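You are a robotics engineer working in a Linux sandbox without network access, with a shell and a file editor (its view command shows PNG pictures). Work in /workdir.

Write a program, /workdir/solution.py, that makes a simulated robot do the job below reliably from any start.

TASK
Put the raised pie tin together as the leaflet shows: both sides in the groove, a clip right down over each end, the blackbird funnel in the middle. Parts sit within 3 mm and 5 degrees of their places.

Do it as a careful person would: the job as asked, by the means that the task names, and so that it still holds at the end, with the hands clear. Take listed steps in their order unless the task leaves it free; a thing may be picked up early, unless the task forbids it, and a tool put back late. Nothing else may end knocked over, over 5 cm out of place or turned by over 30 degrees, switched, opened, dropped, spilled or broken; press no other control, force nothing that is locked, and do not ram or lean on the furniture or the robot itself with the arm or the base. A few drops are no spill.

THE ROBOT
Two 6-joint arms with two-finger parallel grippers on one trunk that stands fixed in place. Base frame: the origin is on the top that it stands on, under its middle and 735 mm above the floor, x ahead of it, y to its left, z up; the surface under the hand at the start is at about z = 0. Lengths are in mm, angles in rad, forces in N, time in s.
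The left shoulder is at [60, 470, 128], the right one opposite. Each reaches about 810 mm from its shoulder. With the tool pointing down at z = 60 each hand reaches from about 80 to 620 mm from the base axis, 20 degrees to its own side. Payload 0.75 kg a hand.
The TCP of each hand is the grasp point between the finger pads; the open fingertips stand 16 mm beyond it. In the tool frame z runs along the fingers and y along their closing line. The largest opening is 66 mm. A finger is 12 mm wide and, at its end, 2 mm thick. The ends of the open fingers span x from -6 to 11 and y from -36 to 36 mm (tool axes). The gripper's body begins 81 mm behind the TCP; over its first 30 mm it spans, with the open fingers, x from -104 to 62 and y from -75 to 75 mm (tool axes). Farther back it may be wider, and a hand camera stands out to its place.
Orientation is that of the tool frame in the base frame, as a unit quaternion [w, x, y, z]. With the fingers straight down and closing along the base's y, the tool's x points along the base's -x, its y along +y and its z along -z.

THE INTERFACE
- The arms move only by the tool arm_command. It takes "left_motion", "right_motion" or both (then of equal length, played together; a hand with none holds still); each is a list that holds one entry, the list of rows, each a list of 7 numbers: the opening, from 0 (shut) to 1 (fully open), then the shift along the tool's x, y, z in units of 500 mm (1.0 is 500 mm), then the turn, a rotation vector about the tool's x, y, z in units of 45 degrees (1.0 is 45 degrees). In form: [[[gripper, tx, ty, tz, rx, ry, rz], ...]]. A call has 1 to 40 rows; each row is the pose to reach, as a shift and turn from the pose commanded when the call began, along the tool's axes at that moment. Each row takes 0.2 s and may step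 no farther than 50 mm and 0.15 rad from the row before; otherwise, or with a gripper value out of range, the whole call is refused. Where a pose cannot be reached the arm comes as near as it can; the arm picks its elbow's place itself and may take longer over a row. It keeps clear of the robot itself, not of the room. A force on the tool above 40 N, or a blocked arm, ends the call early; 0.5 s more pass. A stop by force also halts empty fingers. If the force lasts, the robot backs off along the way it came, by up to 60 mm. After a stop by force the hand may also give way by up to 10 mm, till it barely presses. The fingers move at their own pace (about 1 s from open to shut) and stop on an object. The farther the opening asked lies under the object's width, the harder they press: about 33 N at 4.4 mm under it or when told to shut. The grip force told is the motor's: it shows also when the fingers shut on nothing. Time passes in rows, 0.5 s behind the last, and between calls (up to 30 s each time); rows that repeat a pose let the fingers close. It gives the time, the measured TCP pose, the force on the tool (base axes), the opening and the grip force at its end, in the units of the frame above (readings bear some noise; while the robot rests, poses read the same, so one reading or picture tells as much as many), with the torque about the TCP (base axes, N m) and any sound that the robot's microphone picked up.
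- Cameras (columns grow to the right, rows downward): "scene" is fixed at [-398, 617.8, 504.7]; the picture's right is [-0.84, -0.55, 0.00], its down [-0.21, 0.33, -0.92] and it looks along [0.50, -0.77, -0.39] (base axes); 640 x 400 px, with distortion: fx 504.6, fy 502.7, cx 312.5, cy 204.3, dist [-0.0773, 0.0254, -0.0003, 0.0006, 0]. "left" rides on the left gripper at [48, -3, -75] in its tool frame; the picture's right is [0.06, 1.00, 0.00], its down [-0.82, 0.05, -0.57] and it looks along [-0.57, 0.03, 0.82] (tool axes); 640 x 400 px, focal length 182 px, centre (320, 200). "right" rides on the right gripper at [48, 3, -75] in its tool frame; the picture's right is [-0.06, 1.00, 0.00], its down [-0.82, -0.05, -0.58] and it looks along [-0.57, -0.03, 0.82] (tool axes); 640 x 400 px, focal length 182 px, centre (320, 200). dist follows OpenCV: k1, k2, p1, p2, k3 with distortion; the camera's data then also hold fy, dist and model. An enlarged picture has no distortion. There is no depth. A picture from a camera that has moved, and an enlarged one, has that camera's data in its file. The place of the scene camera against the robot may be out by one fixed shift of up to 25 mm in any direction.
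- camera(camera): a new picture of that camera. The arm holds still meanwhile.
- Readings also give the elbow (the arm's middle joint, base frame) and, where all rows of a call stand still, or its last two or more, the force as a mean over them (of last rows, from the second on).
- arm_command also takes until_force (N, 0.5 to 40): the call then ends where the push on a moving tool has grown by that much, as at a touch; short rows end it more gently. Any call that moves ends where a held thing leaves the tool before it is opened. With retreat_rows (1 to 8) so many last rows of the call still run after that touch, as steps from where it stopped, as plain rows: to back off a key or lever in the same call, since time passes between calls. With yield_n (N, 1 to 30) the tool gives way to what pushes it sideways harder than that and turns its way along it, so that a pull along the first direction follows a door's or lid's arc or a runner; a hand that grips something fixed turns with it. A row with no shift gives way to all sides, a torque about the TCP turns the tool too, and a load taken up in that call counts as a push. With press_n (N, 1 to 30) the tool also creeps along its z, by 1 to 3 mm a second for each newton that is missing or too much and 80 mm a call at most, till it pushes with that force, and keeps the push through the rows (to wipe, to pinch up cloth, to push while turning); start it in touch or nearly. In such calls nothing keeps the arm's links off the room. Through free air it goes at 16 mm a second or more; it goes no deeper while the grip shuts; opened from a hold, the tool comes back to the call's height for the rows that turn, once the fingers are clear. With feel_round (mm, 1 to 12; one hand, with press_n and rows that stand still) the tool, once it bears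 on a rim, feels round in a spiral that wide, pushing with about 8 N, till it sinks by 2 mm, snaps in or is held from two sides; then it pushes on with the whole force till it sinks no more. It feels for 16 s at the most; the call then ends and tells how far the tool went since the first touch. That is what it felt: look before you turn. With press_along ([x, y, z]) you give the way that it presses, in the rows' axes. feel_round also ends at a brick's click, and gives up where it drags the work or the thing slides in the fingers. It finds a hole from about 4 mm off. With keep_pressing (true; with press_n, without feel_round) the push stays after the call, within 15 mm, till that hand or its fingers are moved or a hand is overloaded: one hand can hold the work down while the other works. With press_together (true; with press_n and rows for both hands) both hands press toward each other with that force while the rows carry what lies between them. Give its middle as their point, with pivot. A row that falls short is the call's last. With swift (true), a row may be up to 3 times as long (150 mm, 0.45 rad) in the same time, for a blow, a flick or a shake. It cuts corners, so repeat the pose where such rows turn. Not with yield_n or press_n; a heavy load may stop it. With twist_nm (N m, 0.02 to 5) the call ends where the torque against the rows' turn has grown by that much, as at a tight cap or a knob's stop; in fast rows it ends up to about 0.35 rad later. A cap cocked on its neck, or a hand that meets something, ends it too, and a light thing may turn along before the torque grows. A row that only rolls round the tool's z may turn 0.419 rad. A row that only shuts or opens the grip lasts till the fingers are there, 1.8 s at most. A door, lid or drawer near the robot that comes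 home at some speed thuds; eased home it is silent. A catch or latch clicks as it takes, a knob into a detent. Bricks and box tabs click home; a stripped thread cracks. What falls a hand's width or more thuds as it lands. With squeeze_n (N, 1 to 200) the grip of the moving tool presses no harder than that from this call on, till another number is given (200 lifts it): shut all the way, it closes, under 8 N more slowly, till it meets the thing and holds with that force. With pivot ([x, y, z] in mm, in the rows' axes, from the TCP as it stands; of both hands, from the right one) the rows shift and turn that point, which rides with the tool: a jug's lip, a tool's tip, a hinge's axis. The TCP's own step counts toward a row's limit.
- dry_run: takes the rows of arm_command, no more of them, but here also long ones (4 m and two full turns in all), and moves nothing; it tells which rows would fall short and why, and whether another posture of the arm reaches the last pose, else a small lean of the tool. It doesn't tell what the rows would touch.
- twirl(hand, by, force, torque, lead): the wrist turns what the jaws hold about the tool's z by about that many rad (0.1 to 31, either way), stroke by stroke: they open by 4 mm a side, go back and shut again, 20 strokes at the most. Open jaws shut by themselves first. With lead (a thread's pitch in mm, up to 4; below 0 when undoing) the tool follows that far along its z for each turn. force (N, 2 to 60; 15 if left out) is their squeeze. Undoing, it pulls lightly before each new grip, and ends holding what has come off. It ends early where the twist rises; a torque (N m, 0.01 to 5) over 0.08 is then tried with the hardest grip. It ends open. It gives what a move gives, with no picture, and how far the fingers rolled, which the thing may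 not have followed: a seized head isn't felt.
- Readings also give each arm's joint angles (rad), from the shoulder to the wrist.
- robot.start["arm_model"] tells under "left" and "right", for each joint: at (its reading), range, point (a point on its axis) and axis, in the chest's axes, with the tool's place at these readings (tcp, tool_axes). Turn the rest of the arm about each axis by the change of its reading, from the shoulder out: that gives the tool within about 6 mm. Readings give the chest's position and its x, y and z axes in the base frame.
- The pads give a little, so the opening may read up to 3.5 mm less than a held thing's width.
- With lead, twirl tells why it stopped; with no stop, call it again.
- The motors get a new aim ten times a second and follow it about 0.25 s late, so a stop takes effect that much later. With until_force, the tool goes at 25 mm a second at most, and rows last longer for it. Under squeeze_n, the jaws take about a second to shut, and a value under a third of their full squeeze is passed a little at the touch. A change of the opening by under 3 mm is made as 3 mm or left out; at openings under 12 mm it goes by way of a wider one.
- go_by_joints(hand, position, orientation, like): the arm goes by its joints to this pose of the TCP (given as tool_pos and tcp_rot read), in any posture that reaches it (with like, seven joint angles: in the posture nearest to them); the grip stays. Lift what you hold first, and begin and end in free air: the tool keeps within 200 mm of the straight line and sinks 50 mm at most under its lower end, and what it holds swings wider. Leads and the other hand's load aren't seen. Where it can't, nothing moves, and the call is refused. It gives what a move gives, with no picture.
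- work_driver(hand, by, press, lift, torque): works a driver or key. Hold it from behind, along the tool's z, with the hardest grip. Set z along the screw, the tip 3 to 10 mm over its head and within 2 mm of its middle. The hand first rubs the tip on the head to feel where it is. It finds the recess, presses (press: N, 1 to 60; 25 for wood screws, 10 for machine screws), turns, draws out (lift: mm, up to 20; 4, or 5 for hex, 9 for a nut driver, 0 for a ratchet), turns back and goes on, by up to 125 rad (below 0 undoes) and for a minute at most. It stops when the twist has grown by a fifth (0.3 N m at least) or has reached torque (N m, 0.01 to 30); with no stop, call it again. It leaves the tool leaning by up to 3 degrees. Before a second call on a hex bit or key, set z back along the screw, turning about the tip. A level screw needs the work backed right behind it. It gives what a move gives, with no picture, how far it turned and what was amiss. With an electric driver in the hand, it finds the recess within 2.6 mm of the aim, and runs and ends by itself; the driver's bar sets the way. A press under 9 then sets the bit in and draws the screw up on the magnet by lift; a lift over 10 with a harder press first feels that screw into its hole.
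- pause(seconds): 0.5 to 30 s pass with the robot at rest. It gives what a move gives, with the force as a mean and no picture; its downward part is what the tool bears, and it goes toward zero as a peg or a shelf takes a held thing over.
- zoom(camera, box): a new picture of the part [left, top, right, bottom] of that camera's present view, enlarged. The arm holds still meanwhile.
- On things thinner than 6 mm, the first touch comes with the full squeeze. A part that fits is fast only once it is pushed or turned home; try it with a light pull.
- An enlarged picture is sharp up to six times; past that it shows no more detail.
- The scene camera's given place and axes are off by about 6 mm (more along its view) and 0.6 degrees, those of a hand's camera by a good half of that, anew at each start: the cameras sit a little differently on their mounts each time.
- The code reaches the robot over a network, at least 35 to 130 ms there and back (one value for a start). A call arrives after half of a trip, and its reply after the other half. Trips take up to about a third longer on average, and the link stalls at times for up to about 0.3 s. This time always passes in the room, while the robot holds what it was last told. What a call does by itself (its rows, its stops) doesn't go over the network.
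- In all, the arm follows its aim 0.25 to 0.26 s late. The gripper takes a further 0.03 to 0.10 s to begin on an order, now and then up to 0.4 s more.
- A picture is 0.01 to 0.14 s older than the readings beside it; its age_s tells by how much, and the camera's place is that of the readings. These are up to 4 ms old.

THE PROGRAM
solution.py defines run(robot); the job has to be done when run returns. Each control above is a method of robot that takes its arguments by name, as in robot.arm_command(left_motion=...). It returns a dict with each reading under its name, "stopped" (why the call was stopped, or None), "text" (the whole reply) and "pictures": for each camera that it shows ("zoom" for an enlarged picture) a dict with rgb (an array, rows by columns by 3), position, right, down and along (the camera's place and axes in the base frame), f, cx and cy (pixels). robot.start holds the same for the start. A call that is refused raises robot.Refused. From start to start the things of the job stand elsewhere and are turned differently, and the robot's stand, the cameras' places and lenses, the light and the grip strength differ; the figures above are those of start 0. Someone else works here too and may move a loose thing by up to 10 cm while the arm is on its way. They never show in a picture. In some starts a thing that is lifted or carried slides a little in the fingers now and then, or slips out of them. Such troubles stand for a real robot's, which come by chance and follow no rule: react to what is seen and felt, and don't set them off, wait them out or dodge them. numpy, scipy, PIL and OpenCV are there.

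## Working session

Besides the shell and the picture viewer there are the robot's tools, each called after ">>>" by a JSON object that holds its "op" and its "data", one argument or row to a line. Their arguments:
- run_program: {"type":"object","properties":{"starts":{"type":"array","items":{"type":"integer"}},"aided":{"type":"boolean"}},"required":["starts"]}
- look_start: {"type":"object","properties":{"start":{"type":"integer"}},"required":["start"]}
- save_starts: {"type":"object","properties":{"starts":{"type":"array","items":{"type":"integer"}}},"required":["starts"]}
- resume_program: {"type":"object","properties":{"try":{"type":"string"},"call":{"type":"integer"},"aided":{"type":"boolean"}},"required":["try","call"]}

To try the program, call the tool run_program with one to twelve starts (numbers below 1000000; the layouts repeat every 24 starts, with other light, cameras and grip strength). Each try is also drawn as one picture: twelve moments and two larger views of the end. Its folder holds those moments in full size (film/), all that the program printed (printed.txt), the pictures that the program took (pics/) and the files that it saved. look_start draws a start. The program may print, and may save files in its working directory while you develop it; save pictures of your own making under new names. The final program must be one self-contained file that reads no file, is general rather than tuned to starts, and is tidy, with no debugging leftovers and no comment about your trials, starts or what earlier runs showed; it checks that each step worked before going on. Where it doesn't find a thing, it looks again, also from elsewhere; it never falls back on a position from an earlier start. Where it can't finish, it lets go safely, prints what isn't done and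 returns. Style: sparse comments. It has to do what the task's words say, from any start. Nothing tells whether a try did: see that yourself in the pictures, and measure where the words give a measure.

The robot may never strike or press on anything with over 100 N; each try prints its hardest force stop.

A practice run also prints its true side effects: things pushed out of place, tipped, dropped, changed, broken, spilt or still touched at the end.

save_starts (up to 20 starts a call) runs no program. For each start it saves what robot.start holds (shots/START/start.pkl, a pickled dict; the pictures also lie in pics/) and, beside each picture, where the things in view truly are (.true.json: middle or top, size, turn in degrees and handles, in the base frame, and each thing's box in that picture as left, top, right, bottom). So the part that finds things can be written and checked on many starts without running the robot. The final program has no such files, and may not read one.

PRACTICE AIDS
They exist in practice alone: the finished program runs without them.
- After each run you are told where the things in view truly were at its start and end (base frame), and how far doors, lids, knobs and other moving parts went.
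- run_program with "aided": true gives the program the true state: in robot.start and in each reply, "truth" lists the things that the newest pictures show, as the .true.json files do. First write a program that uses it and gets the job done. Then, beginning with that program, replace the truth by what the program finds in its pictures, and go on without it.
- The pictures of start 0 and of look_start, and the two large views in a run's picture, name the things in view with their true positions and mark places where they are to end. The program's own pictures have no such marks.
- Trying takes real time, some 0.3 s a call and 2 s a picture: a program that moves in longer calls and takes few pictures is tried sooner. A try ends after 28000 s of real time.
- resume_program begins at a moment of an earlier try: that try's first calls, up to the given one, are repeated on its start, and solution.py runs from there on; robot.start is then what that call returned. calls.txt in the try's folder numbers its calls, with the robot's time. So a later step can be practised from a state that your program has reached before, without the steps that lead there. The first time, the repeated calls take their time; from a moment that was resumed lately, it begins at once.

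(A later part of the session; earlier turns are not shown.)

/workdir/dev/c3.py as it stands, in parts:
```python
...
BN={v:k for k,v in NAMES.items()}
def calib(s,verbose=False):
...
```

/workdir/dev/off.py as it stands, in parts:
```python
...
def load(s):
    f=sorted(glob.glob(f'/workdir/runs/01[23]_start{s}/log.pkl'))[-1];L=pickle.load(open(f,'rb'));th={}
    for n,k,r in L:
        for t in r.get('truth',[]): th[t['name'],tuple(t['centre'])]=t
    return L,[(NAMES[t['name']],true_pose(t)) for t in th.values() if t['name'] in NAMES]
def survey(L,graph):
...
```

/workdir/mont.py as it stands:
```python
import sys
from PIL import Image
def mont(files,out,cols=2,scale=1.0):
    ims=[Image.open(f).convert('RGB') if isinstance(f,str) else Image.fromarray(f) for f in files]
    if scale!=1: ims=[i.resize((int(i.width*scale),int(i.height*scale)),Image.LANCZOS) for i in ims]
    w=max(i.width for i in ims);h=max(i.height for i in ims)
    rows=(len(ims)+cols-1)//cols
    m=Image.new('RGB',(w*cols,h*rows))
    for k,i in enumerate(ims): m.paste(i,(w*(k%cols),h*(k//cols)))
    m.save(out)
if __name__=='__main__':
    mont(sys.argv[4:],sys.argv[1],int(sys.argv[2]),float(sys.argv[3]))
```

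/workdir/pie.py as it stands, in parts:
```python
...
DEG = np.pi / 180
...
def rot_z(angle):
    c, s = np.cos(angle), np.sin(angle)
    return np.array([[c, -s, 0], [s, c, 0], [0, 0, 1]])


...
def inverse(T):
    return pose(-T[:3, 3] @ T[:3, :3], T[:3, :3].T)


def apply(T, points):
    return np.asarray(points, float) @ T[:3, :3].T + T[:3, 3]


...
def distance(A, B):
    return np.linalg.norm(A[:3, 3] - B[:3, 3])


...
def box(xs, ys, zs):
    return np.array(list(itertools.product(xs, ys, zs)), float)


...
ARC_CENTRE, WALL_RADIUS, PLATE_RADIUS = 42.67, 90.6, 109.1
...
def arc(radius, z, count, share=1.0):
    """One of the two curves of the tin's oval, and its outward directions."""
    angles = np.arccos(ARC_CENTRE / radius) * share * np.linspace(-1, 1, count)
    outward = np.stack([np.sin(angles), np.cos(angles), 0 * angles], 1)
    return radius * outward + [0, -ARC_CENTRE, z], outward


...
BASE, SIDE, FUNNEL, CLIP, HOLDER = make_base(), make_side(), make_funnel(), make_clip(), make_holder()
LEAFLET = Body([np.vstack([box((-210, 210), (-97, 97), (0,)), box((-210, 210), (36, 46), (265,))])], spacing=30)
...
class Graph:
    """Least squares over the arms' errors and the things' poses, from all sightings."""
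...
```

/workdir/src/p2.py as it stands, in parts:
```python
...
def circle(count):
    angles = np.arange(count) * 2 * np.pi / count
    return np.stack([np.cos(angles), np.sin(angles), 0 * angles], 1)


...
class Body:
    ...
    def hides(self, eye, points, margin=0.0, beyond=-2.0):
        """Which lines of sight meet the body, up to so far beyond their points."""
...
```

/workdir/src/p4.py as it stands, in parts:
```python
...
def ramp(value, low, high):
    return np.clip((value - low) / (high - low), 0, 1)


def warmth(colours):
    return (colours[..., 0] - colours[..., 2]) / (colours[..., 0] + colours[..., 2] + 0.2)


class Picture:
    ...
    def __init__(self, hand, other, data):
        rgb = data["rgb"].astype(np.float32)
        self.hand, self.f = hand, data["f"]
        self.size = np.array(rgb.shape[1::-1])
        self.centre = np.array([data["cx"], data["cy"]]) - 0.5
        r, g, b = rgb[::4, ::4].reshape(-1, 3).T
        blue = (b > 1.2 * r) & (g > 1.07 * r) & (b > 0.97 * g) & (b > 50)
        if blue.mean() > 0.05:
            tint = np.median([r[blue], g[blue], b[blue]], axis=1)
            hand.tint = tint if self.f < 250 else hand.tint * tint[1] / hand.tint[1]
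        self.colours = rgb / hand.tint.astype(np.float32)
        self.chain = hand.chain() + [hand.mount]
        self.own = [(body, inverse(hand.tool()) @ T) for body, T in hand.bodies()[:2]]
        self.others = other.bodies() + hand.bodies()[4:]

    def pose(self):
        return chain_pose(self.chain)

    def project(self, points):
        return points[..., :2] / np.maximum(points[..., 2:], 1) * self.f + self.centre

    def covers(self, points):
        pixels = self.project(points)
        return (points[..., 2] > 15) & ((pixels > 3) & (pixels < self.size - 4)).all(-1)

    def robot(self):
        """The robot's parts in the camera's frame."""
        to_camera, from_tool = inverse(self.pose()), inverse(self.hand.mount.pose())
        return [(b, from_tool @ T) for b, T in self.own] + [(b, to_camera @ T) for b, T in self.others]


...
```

View /tmp/m.png

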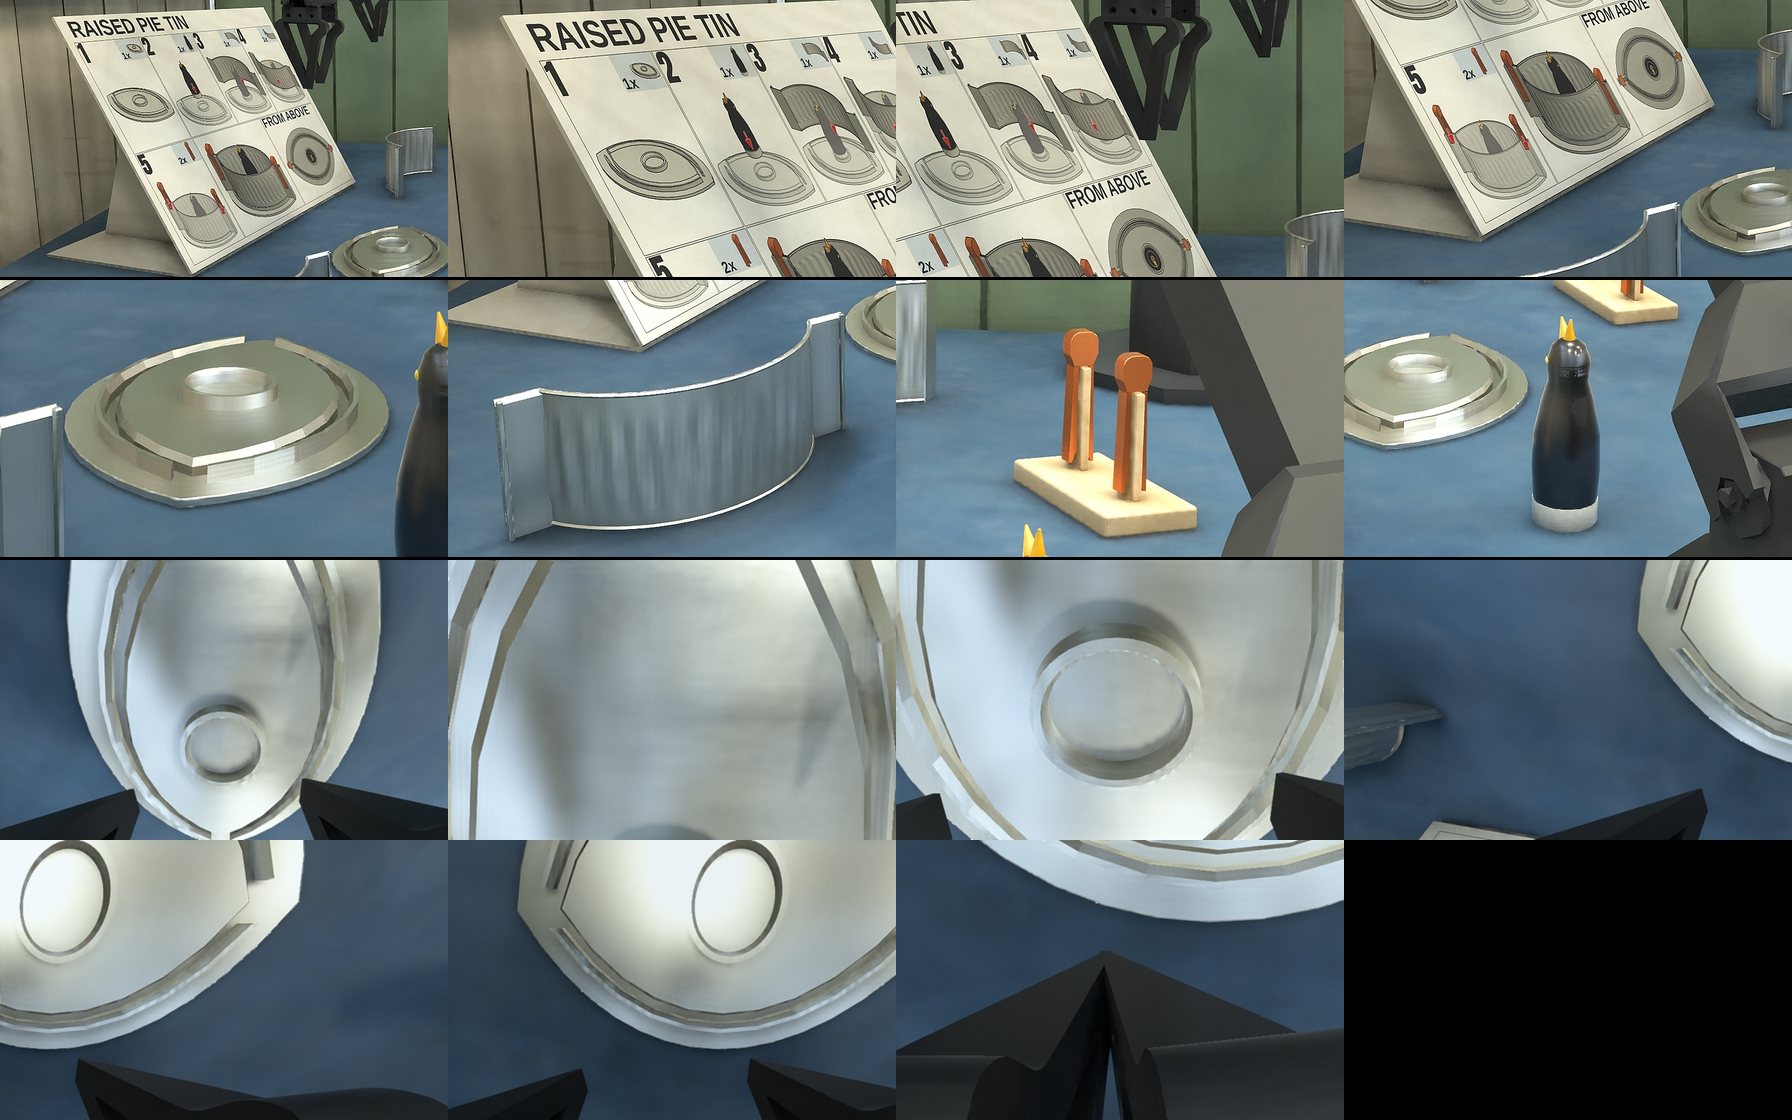

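```bash
cd /workdir; cat > dev/d1.py <<'E'
from off import *
ims=[]
for s in (24,):
    L,th=load(s);g=Graph();H,P=survey(L,g)
    for p in (P[0],P[1]):
        u,v=np.meshgrid(np.arange(0,640,2),np.arange(0,400,2))
        rays=np.stack([(u-p.centre[0])/p.f,(v-p.centre[1])/p.f,1+0*u],-1).reshape(-1,3)*400
        m=np.zeros(len(rays),bool)
        for b,T in p.robot()[:2]:
            I=inverse(T);m|=b.hides(I[:3,3],apply(I,rays))
        m=cv2.resize(m.reshape(u.shape).astype(np.uint8),(640,400),interpolation=0)
        im=np.clip(p.rgb*1.5,0,255).astype(np.uint8);c,_=cv2.findContours(m,cv2.RETR_LIST,cv2.CHAIN_APPROX_NONE);cv2.drawContours(im,c,-1,(255,0,0));ims.append(im)
mont(ims,'/tmp/m.png',2)
E
cd dev; python d1.py
```

```text
(no output)
```

View /tmp/m.png

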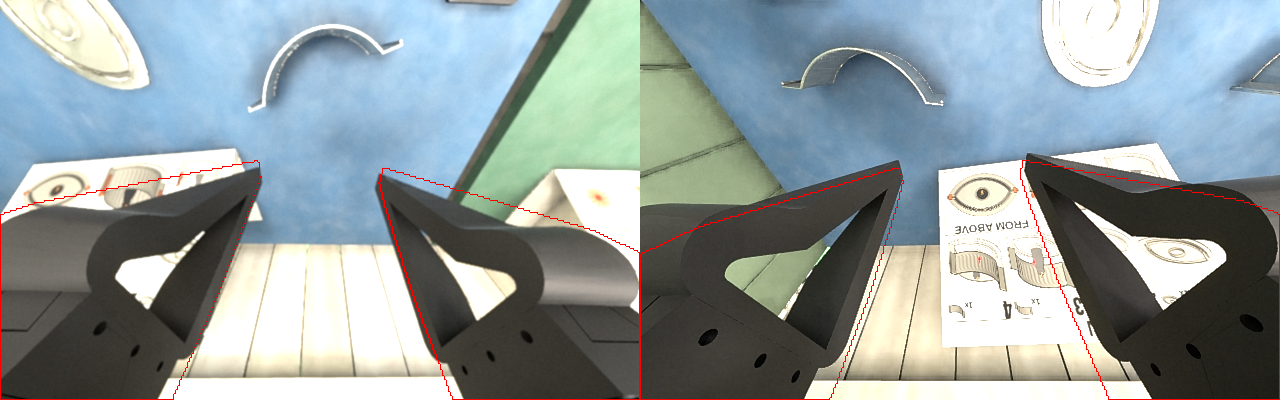

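```bash
cd /workdir
cat > src/p5.py <<'E'


# ---------------------------------------------------------------- search

CELL = 3.0
WORKSPACE = np.array([[-150, -540], [660, 540]])


def strip(xs, ys):
    return box(xs, ys, (0,))[:, :2]


def both_arcs(radius, count):
    half = arc(radius, 0, count)[0][:, :2]
    return np.vstack([half, -half])


def board(xs, z):
    return strip(xs, (-97 + 0.52 * z,))


# What a body looks like from above: (feature, height, points, weight).
LOOKS = {
    BASE: [("pale", 4, np.vstack([both_arcs(103, 10), both_arcs(75, 5)]), 0.5),
           ("pale", 4, both_arcs(118, 14), -0.5)],
    SIDE: [("ridge", 75, np.vstack([arc(WALL_RADIUS, 0, 20)[0][:, :2], strip((-98, -89, 89, 98), (0,))]), 0.9),
           ("ridge", 75, np.vstack([arc(WALL_RADIUS + d, 0, 8, 0.85)[0][:, :2] for d in (-11, 11)]), -0.3),
           ("pale", 75, np.vstack([arc(WALL_RADIUS + d, 0, 6, 0.85)[0][:, :2] for d in (-12, 12)]), -0.15)],
    HOLDER: [("pale", 10, strip(np.linspace(-49, 49, 7), (-19, 19)), 0.4),
             ("pale", 8, np.vstack([strip(np.linspace(-48, 48, 5), (-35, 35)), strip((-65, 65), (-18, 0, 18))]), -0.35),
             ("yellow", 76, strip((-30, 30), (0,)), 0.25)],
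    FUNNEL: [("yellow", 97, strip((0,), (0,)), 0.6), ("pale", 97, 24 * circle(10)[:, :2], -0.15),
             ("dark", 75, strip((0,), (0,)), 0.25)],
    LEAFLET: [("pale", z, board(np.linspace(-200, 200, 9), z), 0.15) for z in (20, 70)]
    + [("pale", z, board((-222, 222), z), -0.15) for z in (20, 70)]
    + [("pale", 0, strip(np.linspace(-200, 200, 9), (-112,)), -0.4)],
}


def features(picture):
    """Maps from -1 (absent) to 1 (present) over a whole picture, and where the robot isn't in the way."""
    colours = picture.colours
    warm, red = warmth(colours), cv2.GaussianBlur(colours[..., 0], (0, 0), 0.6)
    background = cv2.morphologyEx(red, cv2.MORPH_OPEN, np.ones((5, 5)))
    maps = {"pale": ramp(warm, 0.07, 0.15) * ramp(red, 0.5, 0.8),
            "ridge": ramp((red - background) / (background + 0.2), 0.05, 0.35),
            "yellow": ramp(warm, 0.36, 0.5),
            "dark": ramp(colours[..., 2], 0.7, 0.45)}
    pixels = np.stack(np.meshgrid(*(np.arange(4, n, 8) for n in picture.size)), -1)
    rays = np.dstack([(pixels - picture.centre) / picture.f, np.ones(pixels.shape[:2])]).reshape(-1, 3)
    hidden = np.zeros(len(rays), bool)
    for body, T in picture.robot():
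        back = inverse(T)
        hidden |= body.hides(back[:3, 3], apply(back, 500 * rays), 2.0)
    free = cv2.resize(1.0 - hidden.reshape(pixels.shape[:2]), tuple(picture.size), interpolation=cv2.INTER_NEAREST)
    return {name: (2 * m - 1).astype(np.float32) for name, m in maps.items()}, free.astype(np.float32)


def top_view(pictures, name, z, grid):
    """A feature on a level plane, averaged over the pictures."""
    total = weights = 0
    for picture in pictures:
        picture.features = picture.features or features(picture)
        maps, free = picture.features
        eye = picture.pose()
        points = apply(inverse(eye), np.dstack([grid, np.full(grid.shape[:2], z)]))
        pixels = picture.project(points).astype(np.float32)
        steepness = (eye[2, 3] - z) / np.linalg.norm(points, axis=-1)
        weight = cv2.remap(free, pixels, None, cv2.INTER_NEAREST) * (points[..., 2] > 15) * ramp(steepness, 0.3, 0.6)
        image = maps[name]
        if name in ("ridge", "yellow"):
            image = cv2.dilate(image, np.ones((3, 3)))
        total, weights = total + weight * cv2.remap(image, pixels, None, cv2.INTER_LINEAR), weights + weight
    return (total / (weights + 0.2)).astype(np.float32)


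def likely_poses(body, pictures, region=WORKSPACE, count=5):
    """The best (score, pose) of a body that stands on the table."""
    border = int(max(np.linalg.norm(points, axis=1).max() for _, _, points, _ in LOOKS[body]) / CELL) + 1
    xs, ys = (np.arange(low - border * CELL, high + border * CELL, CELL) for low, high in region.T)
    grid = np.stack(np.meshgrid(xs, ys, indexing="ij"), -1)
    layers = [(top_view(pictures, name, z, grid), points, weight) for name, z, points, weight in LOOKS[body]]
    n, m = len(xs) - 2 * border, len(ys) - 2 * border
    best, yaws = np.full((n, m), -1.0), np.zeros((n, m))
    for yaw in np.arange(0, {FUNNEL: 1, BASE: 180, HOLDER: 180}.get(body, 360), 3) * DEG:
        score = 0
        for layer, points, weight in layers:
            cells = (points @ rot_z(yaw)[:2, :2].T / CELL).round().astype(int) + border
            score = score + weight / len(cells) * sum(layer[i:i + n, j:j + m] for i, j in cells)
        yaws[score > best] = yaw
        best = np.maximum(best, score)
    best, found = cv2.GaussianBlur(best, (0, 0), 0.7), []
    for _ in range(count):
        i, j = np.unravel_index(best.argmax(), best.shape)
        found.append((best[i, j], pose([*grid[i + border, j + border], 0], rot_z(yaws[i, j]))))
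        best[max(0, i - 10):i + 11, max(0, j - 10):j + 11] = -1
    return found
E
sed -i 's/self.hand, self.f = hand, data\["f"\]/self.hand, self.f, self.features = hand, data["f"], None/' src/p4.py; cat build.sh; sh build.sh
cat > dev/d2.py <<'E'
from c3 import *
def err(b,T,th):
    best=None
    for bb,U in th:
        if bb is b:
            D=inverse(U)@T;y=np.arctan2(D[1,0],D[0,0])/DEG
            if b in(BASE,HOLDER): y=(y+90)%180-90
            if b is FUNNEL:y=0
            e=(np.hypot(D[0,3],D[1,3]),y)
            if best is None or e[0]<best[0]:best=e
    return best or (999,0)
if __name__=='__main__':
  for s in map(int,sys.argv[1:]):
    L,th=load(s);g,H,P,things,out=calib(s);t0=time.time();o=f'{s}'
    for b in(BASE,SIDE,HOLDER,FUNNEL,LEAFLET):
        o+=' | '+BN[b].split()[-1][:3]
        for sc,T in likely_poses(b,P,count=3 if b is SIDE else 2):
            e=err(b,T,th);o+=f' {sc:.2f}'+(f'({e[0]:.0f},{e[1]:.0f})' if e[0]<25 else 'x')
    print(o,round(time.time()-t0,1),flush=True)
E
cd dev; (python d2.py $(seq 24 35) > /tmp/a.txt & python d2.py $(seq 36 47) > /tmp/b.txt; wait); cat /tmp/a.txt /tmp/b.txt
```

```text
cd /workdir; cat src/p?.py > pie.py
24 | bas 0.96(1,-1) 0.47x | sid 1.08(2,-1) 0.80(1,-1) 0.45x | hol 0.76(4,-5) 0.41x | fun 0.69x 0.69x | lea 0.86(15,-0) 0.73x 2.4
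25 | bas 0.95(0,-5) 0.47x | sid 0.95(3,1) 0.94(0,0) 0.40x | hol 0.81(3,-1) 0.37x | fun 0.73x 0.56x | lea 0.83(6,1) 0.69x 2.1
26 | bas 0.95(0,3) 0.48x | sid 1.06(1,1) 0.90(2,0) 0.44x | hol 0.78(3,2) 0.35x | fun 0.82(8,0) 0.69x | lea 0.85(4,-0) 0.71x 2.3
27 | bas 0.95(1,-5) 0.49x | sid 0.95(2,-2) 0.93(1,1) 0.40x | hol 0.81(3,-3) 0.34x | fun 0.76x 0.74x | lea 0.83(4,2) 0.71x 2.0
28 | bas 0.93(1,4) 0.46x | sid 0.98(1,1) 0.83(3,-1) 0.43x | hol 0.81(4,-2) 0.45x | fun 0.76(4,0) 0.71x | lea 0.83(8,-2) 0.69x 2.1
29 | bas 0.95(0,3) 0.47x | sid 0.94(2,2) 0.90(2,0) 0.43x | hol 0.80(4,-2) 0.32x | fun 0.71x 0.71x | lea 0.82(9,-0) 0.69x 2.2
30 | bas 0.94(1,2) 0.48x | sid 0.99(2,-0) 0.95(2,-0) 0.43x | hol 0.86(1,-6) 0.39x | fun 0.72x 0.65(1,0) | lea 0.84(7,2) 0.72x 2.3
31 | bas 0.95(1,4) 0.47x | sid 0.96(1,2) 0.90(1,-1) 0.38x | hol 0.86(3,-1) 0.36x | fun 0.60x 0.59(3,0) | lea 0.83(4,-1) 0.71x 2.6
32 | bas 0.93(2,-3) 0.48x | sid 1.00(1,-0) 0.82(2,-1) 0.43x | hol 0.88(1,6) 0.36x | fun 0.54(5,0) 0.48x | lea 0.67x 0.66x 2.3
33 | bas 0.93(1,-3) 0.47x | sid 1.01(1,-2) 0.94(1,-0) 0.42x | hol 0.80(2,-2) 0.31x | fun 0.73x 0.66(5,0) | lea 0.84(7,-0) 0.72x 2.3
34 | bas 0.96(1,2) 0.48x | sid 1.03(1,1) 0.99(1,1) 0.46x | hol 0.85(2,-7) 0.38x | fun 0.67(2,0) 0.64x | lea 0.82(3,-0) 0.71x 2.5
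35 | bas 0.96(1,2) 0.48x | sid 1.03(3,0) 0.96(2,-1) 0.43x | hol 0.82(1,-3) 0.37x | fun 0.82(2,0) 0.56x | lea 0.87(6,-2) 0.75x 2.3
36 | bas 0.95(1,-3) 0.48x | sid 0.97(2,-2) 0.81(0,-1) 0.41x | hol 0.82(3,0) 0.38x | fun 0.78(2,0) 0.54x | lea 0.88(5,0) 0.73x 2.3
37 | bas 0.94(1,-1) 0.47x | sid 0.99(2,1) 0.85(3,-1) 0.46x | hol 0.86(2,-2) 0.46x | fun 0.76x 0.72(1,0) | lea 0.92(6,-3) 0.72x 2.1
38 | bas 0.96(1,1) 0.48x | sid 1.06(3,-0) 0.95(2,-0) 0.49x | hol 0.84(0,5) 0.39x | fun 0.74x 0.72(4,0) | lea 0.85(5,1) 0.71x 2.2
39 | bas 0.95(2,-1) 0.48x | sid 0.97(0,1) 0.92(2,-1) 0.41x | hol 0.82(4,0) 0.33x | fun 0.73x 0.65x | lea 0.85(4,-2) 0.73x 1.9
40 | bas 0.96(2,-4) 0.47x | sid 1.05(2,1) 0.95(1,-1) 0.47x | hol 0.76(4,-2) 0.38x | fun 0.74x 0.68x | lea 0.88(3,-0) 0.72x 2.0
41 | bas 0.96(1,-4) 0.49x | sid 0.99(1,1) 0.87(1,1) 0.41x | hol 0.84(1,7) 0.34x | fun 0.64x 0.53(1,0) | lea 0.85(6,-2) 0.72x 2.3
42 | bas 0.96(0,-3) 0.49x | sid 0.98(1,1) 0.95(1,1) 0.45x | hol 0.84(2,2) 0.32x | fun 0.85(3,0) 0.69x | lea 0.88(6,3) 0.73x 2.2
43 | bas 0.94(1,-3) 0.49x | sid 1.00(1,0) 0.96(2,1) 0.42x | hol 0.80(3,-3) 0.33x | fun 0.78(6,0) 0.68x | lea 0.86(2,2) 0.72x 2.4
44 | bas 0.96(0,5) 0.46x | sid 1.01(2,-2) 0.91(0,1) 0.46x | hol 0.81(3,-4) 0.32x | fun 0.72x 0.68x | lea 0.87(4,-1) 0.73x 2.2
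45 | bas 0.93(1,0) 0.46x | sid 0.95(2,0) 0.88(1,1) 0.36x | hol 0.75(4,1) 0.34x | fun 0.67x 0.65x | lea 0.87(7,0) 0.72x 2.5
46 | bas 0.95(1,-1) 0.48x | sid 0.96(1,1) 0.96(1,-0) 0.40x | hol 0.77(3,4) 0.36x | fun 0.48x 0.47(4,0) | lea 0.86(8,-1) 0.72x 2.6
47 | bas 0.96(1,3) 0.50x | sid 1.04(2,-1) 1.02(2,1) 0.50x | hol 0.82(1,-7) 0.35x | fun 0.72(6,0) 0.71x | lea 0.85(6,-1) 0.70x 2.2
```

```bash
cd /workdir/dev; cat > d3.py <<'E'
from d2 import *
ims=[]
for s in map(int,sys.argv[1:]):
    L,th=load(s);g,H,P,things,out=calib(s);o=f'{s}'
    F=[T for b,T in th if b is FUNNEL][0];Hh=[T for b,T in th if b is HOLDER][0]
    for sc,T in [c for c in likely_poses(FUNNEL,P,count=8) if distance(c[1],Hh)>55][:3]:
        e=distance(T,F);o+=f' {sc:.2f}'+(f'({e:.0f})' if e<25 else f'x{T[:2,3].round()}')
    print(o,flush=True)
    k=0
    for p in P:
        c=apply(inverse(p.pose())@F,[0,0,70])
        if p.covers(c) and p.features[1][tuple(p.project(c).astype(int)[::-1])]>0 and k<3:
            u=p.project(c);ims.append(cv2.resize(cv2.getRectSubPix(p.rgb,(64,64),tuple(u)),None,fx=2.4,fy=2.4,interpolation=cv2.INTER_CUBIC));k+=1
    ims+=[np.zeros((10,10,3),np.uint8)]*(3-k)
mont(ims,f'/tmp/m{sys.argv[1]}.png',12)
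E
(python d3.py $(seq 24 35) > /tmp/a.txt & python d3.py $(seq 36 47) > /tmp/b.txt; wait); cat /tmp/a.txt /tmp/b.txt; python ../mont.py /tmp/m.png 1 1 /tmp/m24.png /tmp/m36.png
```

```text
24 0.59x[444. -72.] 0.47(1) 0.22x[  57. -441.]
25 0.50x[453.  90.] 0.44(9) 0.27x[  54. -450.]
26 0.82(8) 0.42x[438. -57.] 0.37x[495.  57.]
27 0.63(1) 0.60x[474.  69.] 0.51x[489. 123.]
28 0.76(4) 0.52x[429.  90.] 0.29x[444. 201.]
29 0.66(5) 0.50x[468.  78.] 0.41x[462. 141.]
30 0.65(1) 0.29x[420. -66.] 0.29x[  57. -450.]
31 0.59(3) 0.28x[  81. -459.] 0.23x[ -30. -468.]
32 0.54(5) 0.48x[-108.  -57.] 0.25x[  72. -468.]
33 0.66(5) 0.37x[444. 120.] 0.33x[444.  63.]
34 0.67(2) 0.55x[453.  69.] 0.28x[ 54. 450.]
35 0.82(2) 0.24x[  66. -465.] 0.23x[429. -33.]
36 0.78(2) 0.33x[408. 336.] 0.30x[399. 231.]
37 0.72(1) 0.38x[426.  69.] 0.30x[  96. -486.]
38 0.72(4) 0.48x[441.  33.] 0.27x[  63. -444.]
39 0.39x[435. -78.] 0.30(7) 0.27x[  57. -447.]
40 0.60(2) 0.29x[ 69. 456.] 0.27x[  75. -465.]
41 0.53(1) 0.30x[  90. -480.] 0.27x[ 75. 465.]
42 0.85(3) 0.55x[468.  99.] 0.42x[495. 150.]
43 0.78(6) 0.46x[480.  60.] 0.42x[471. 120.]
44 0.63(1) 0.25x[ 66. 456.] 0.25x[390.  57.]
45 0.61(3) 0.42x[450.  78.] 0.33x[450. 135.]
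46 0.47(4) 0.27x[ 75. 465.] 0.20x[387.   0.]
47 0.72(6) 0.29x[  84. -471.] 0.26x[ 57. 450.]
```

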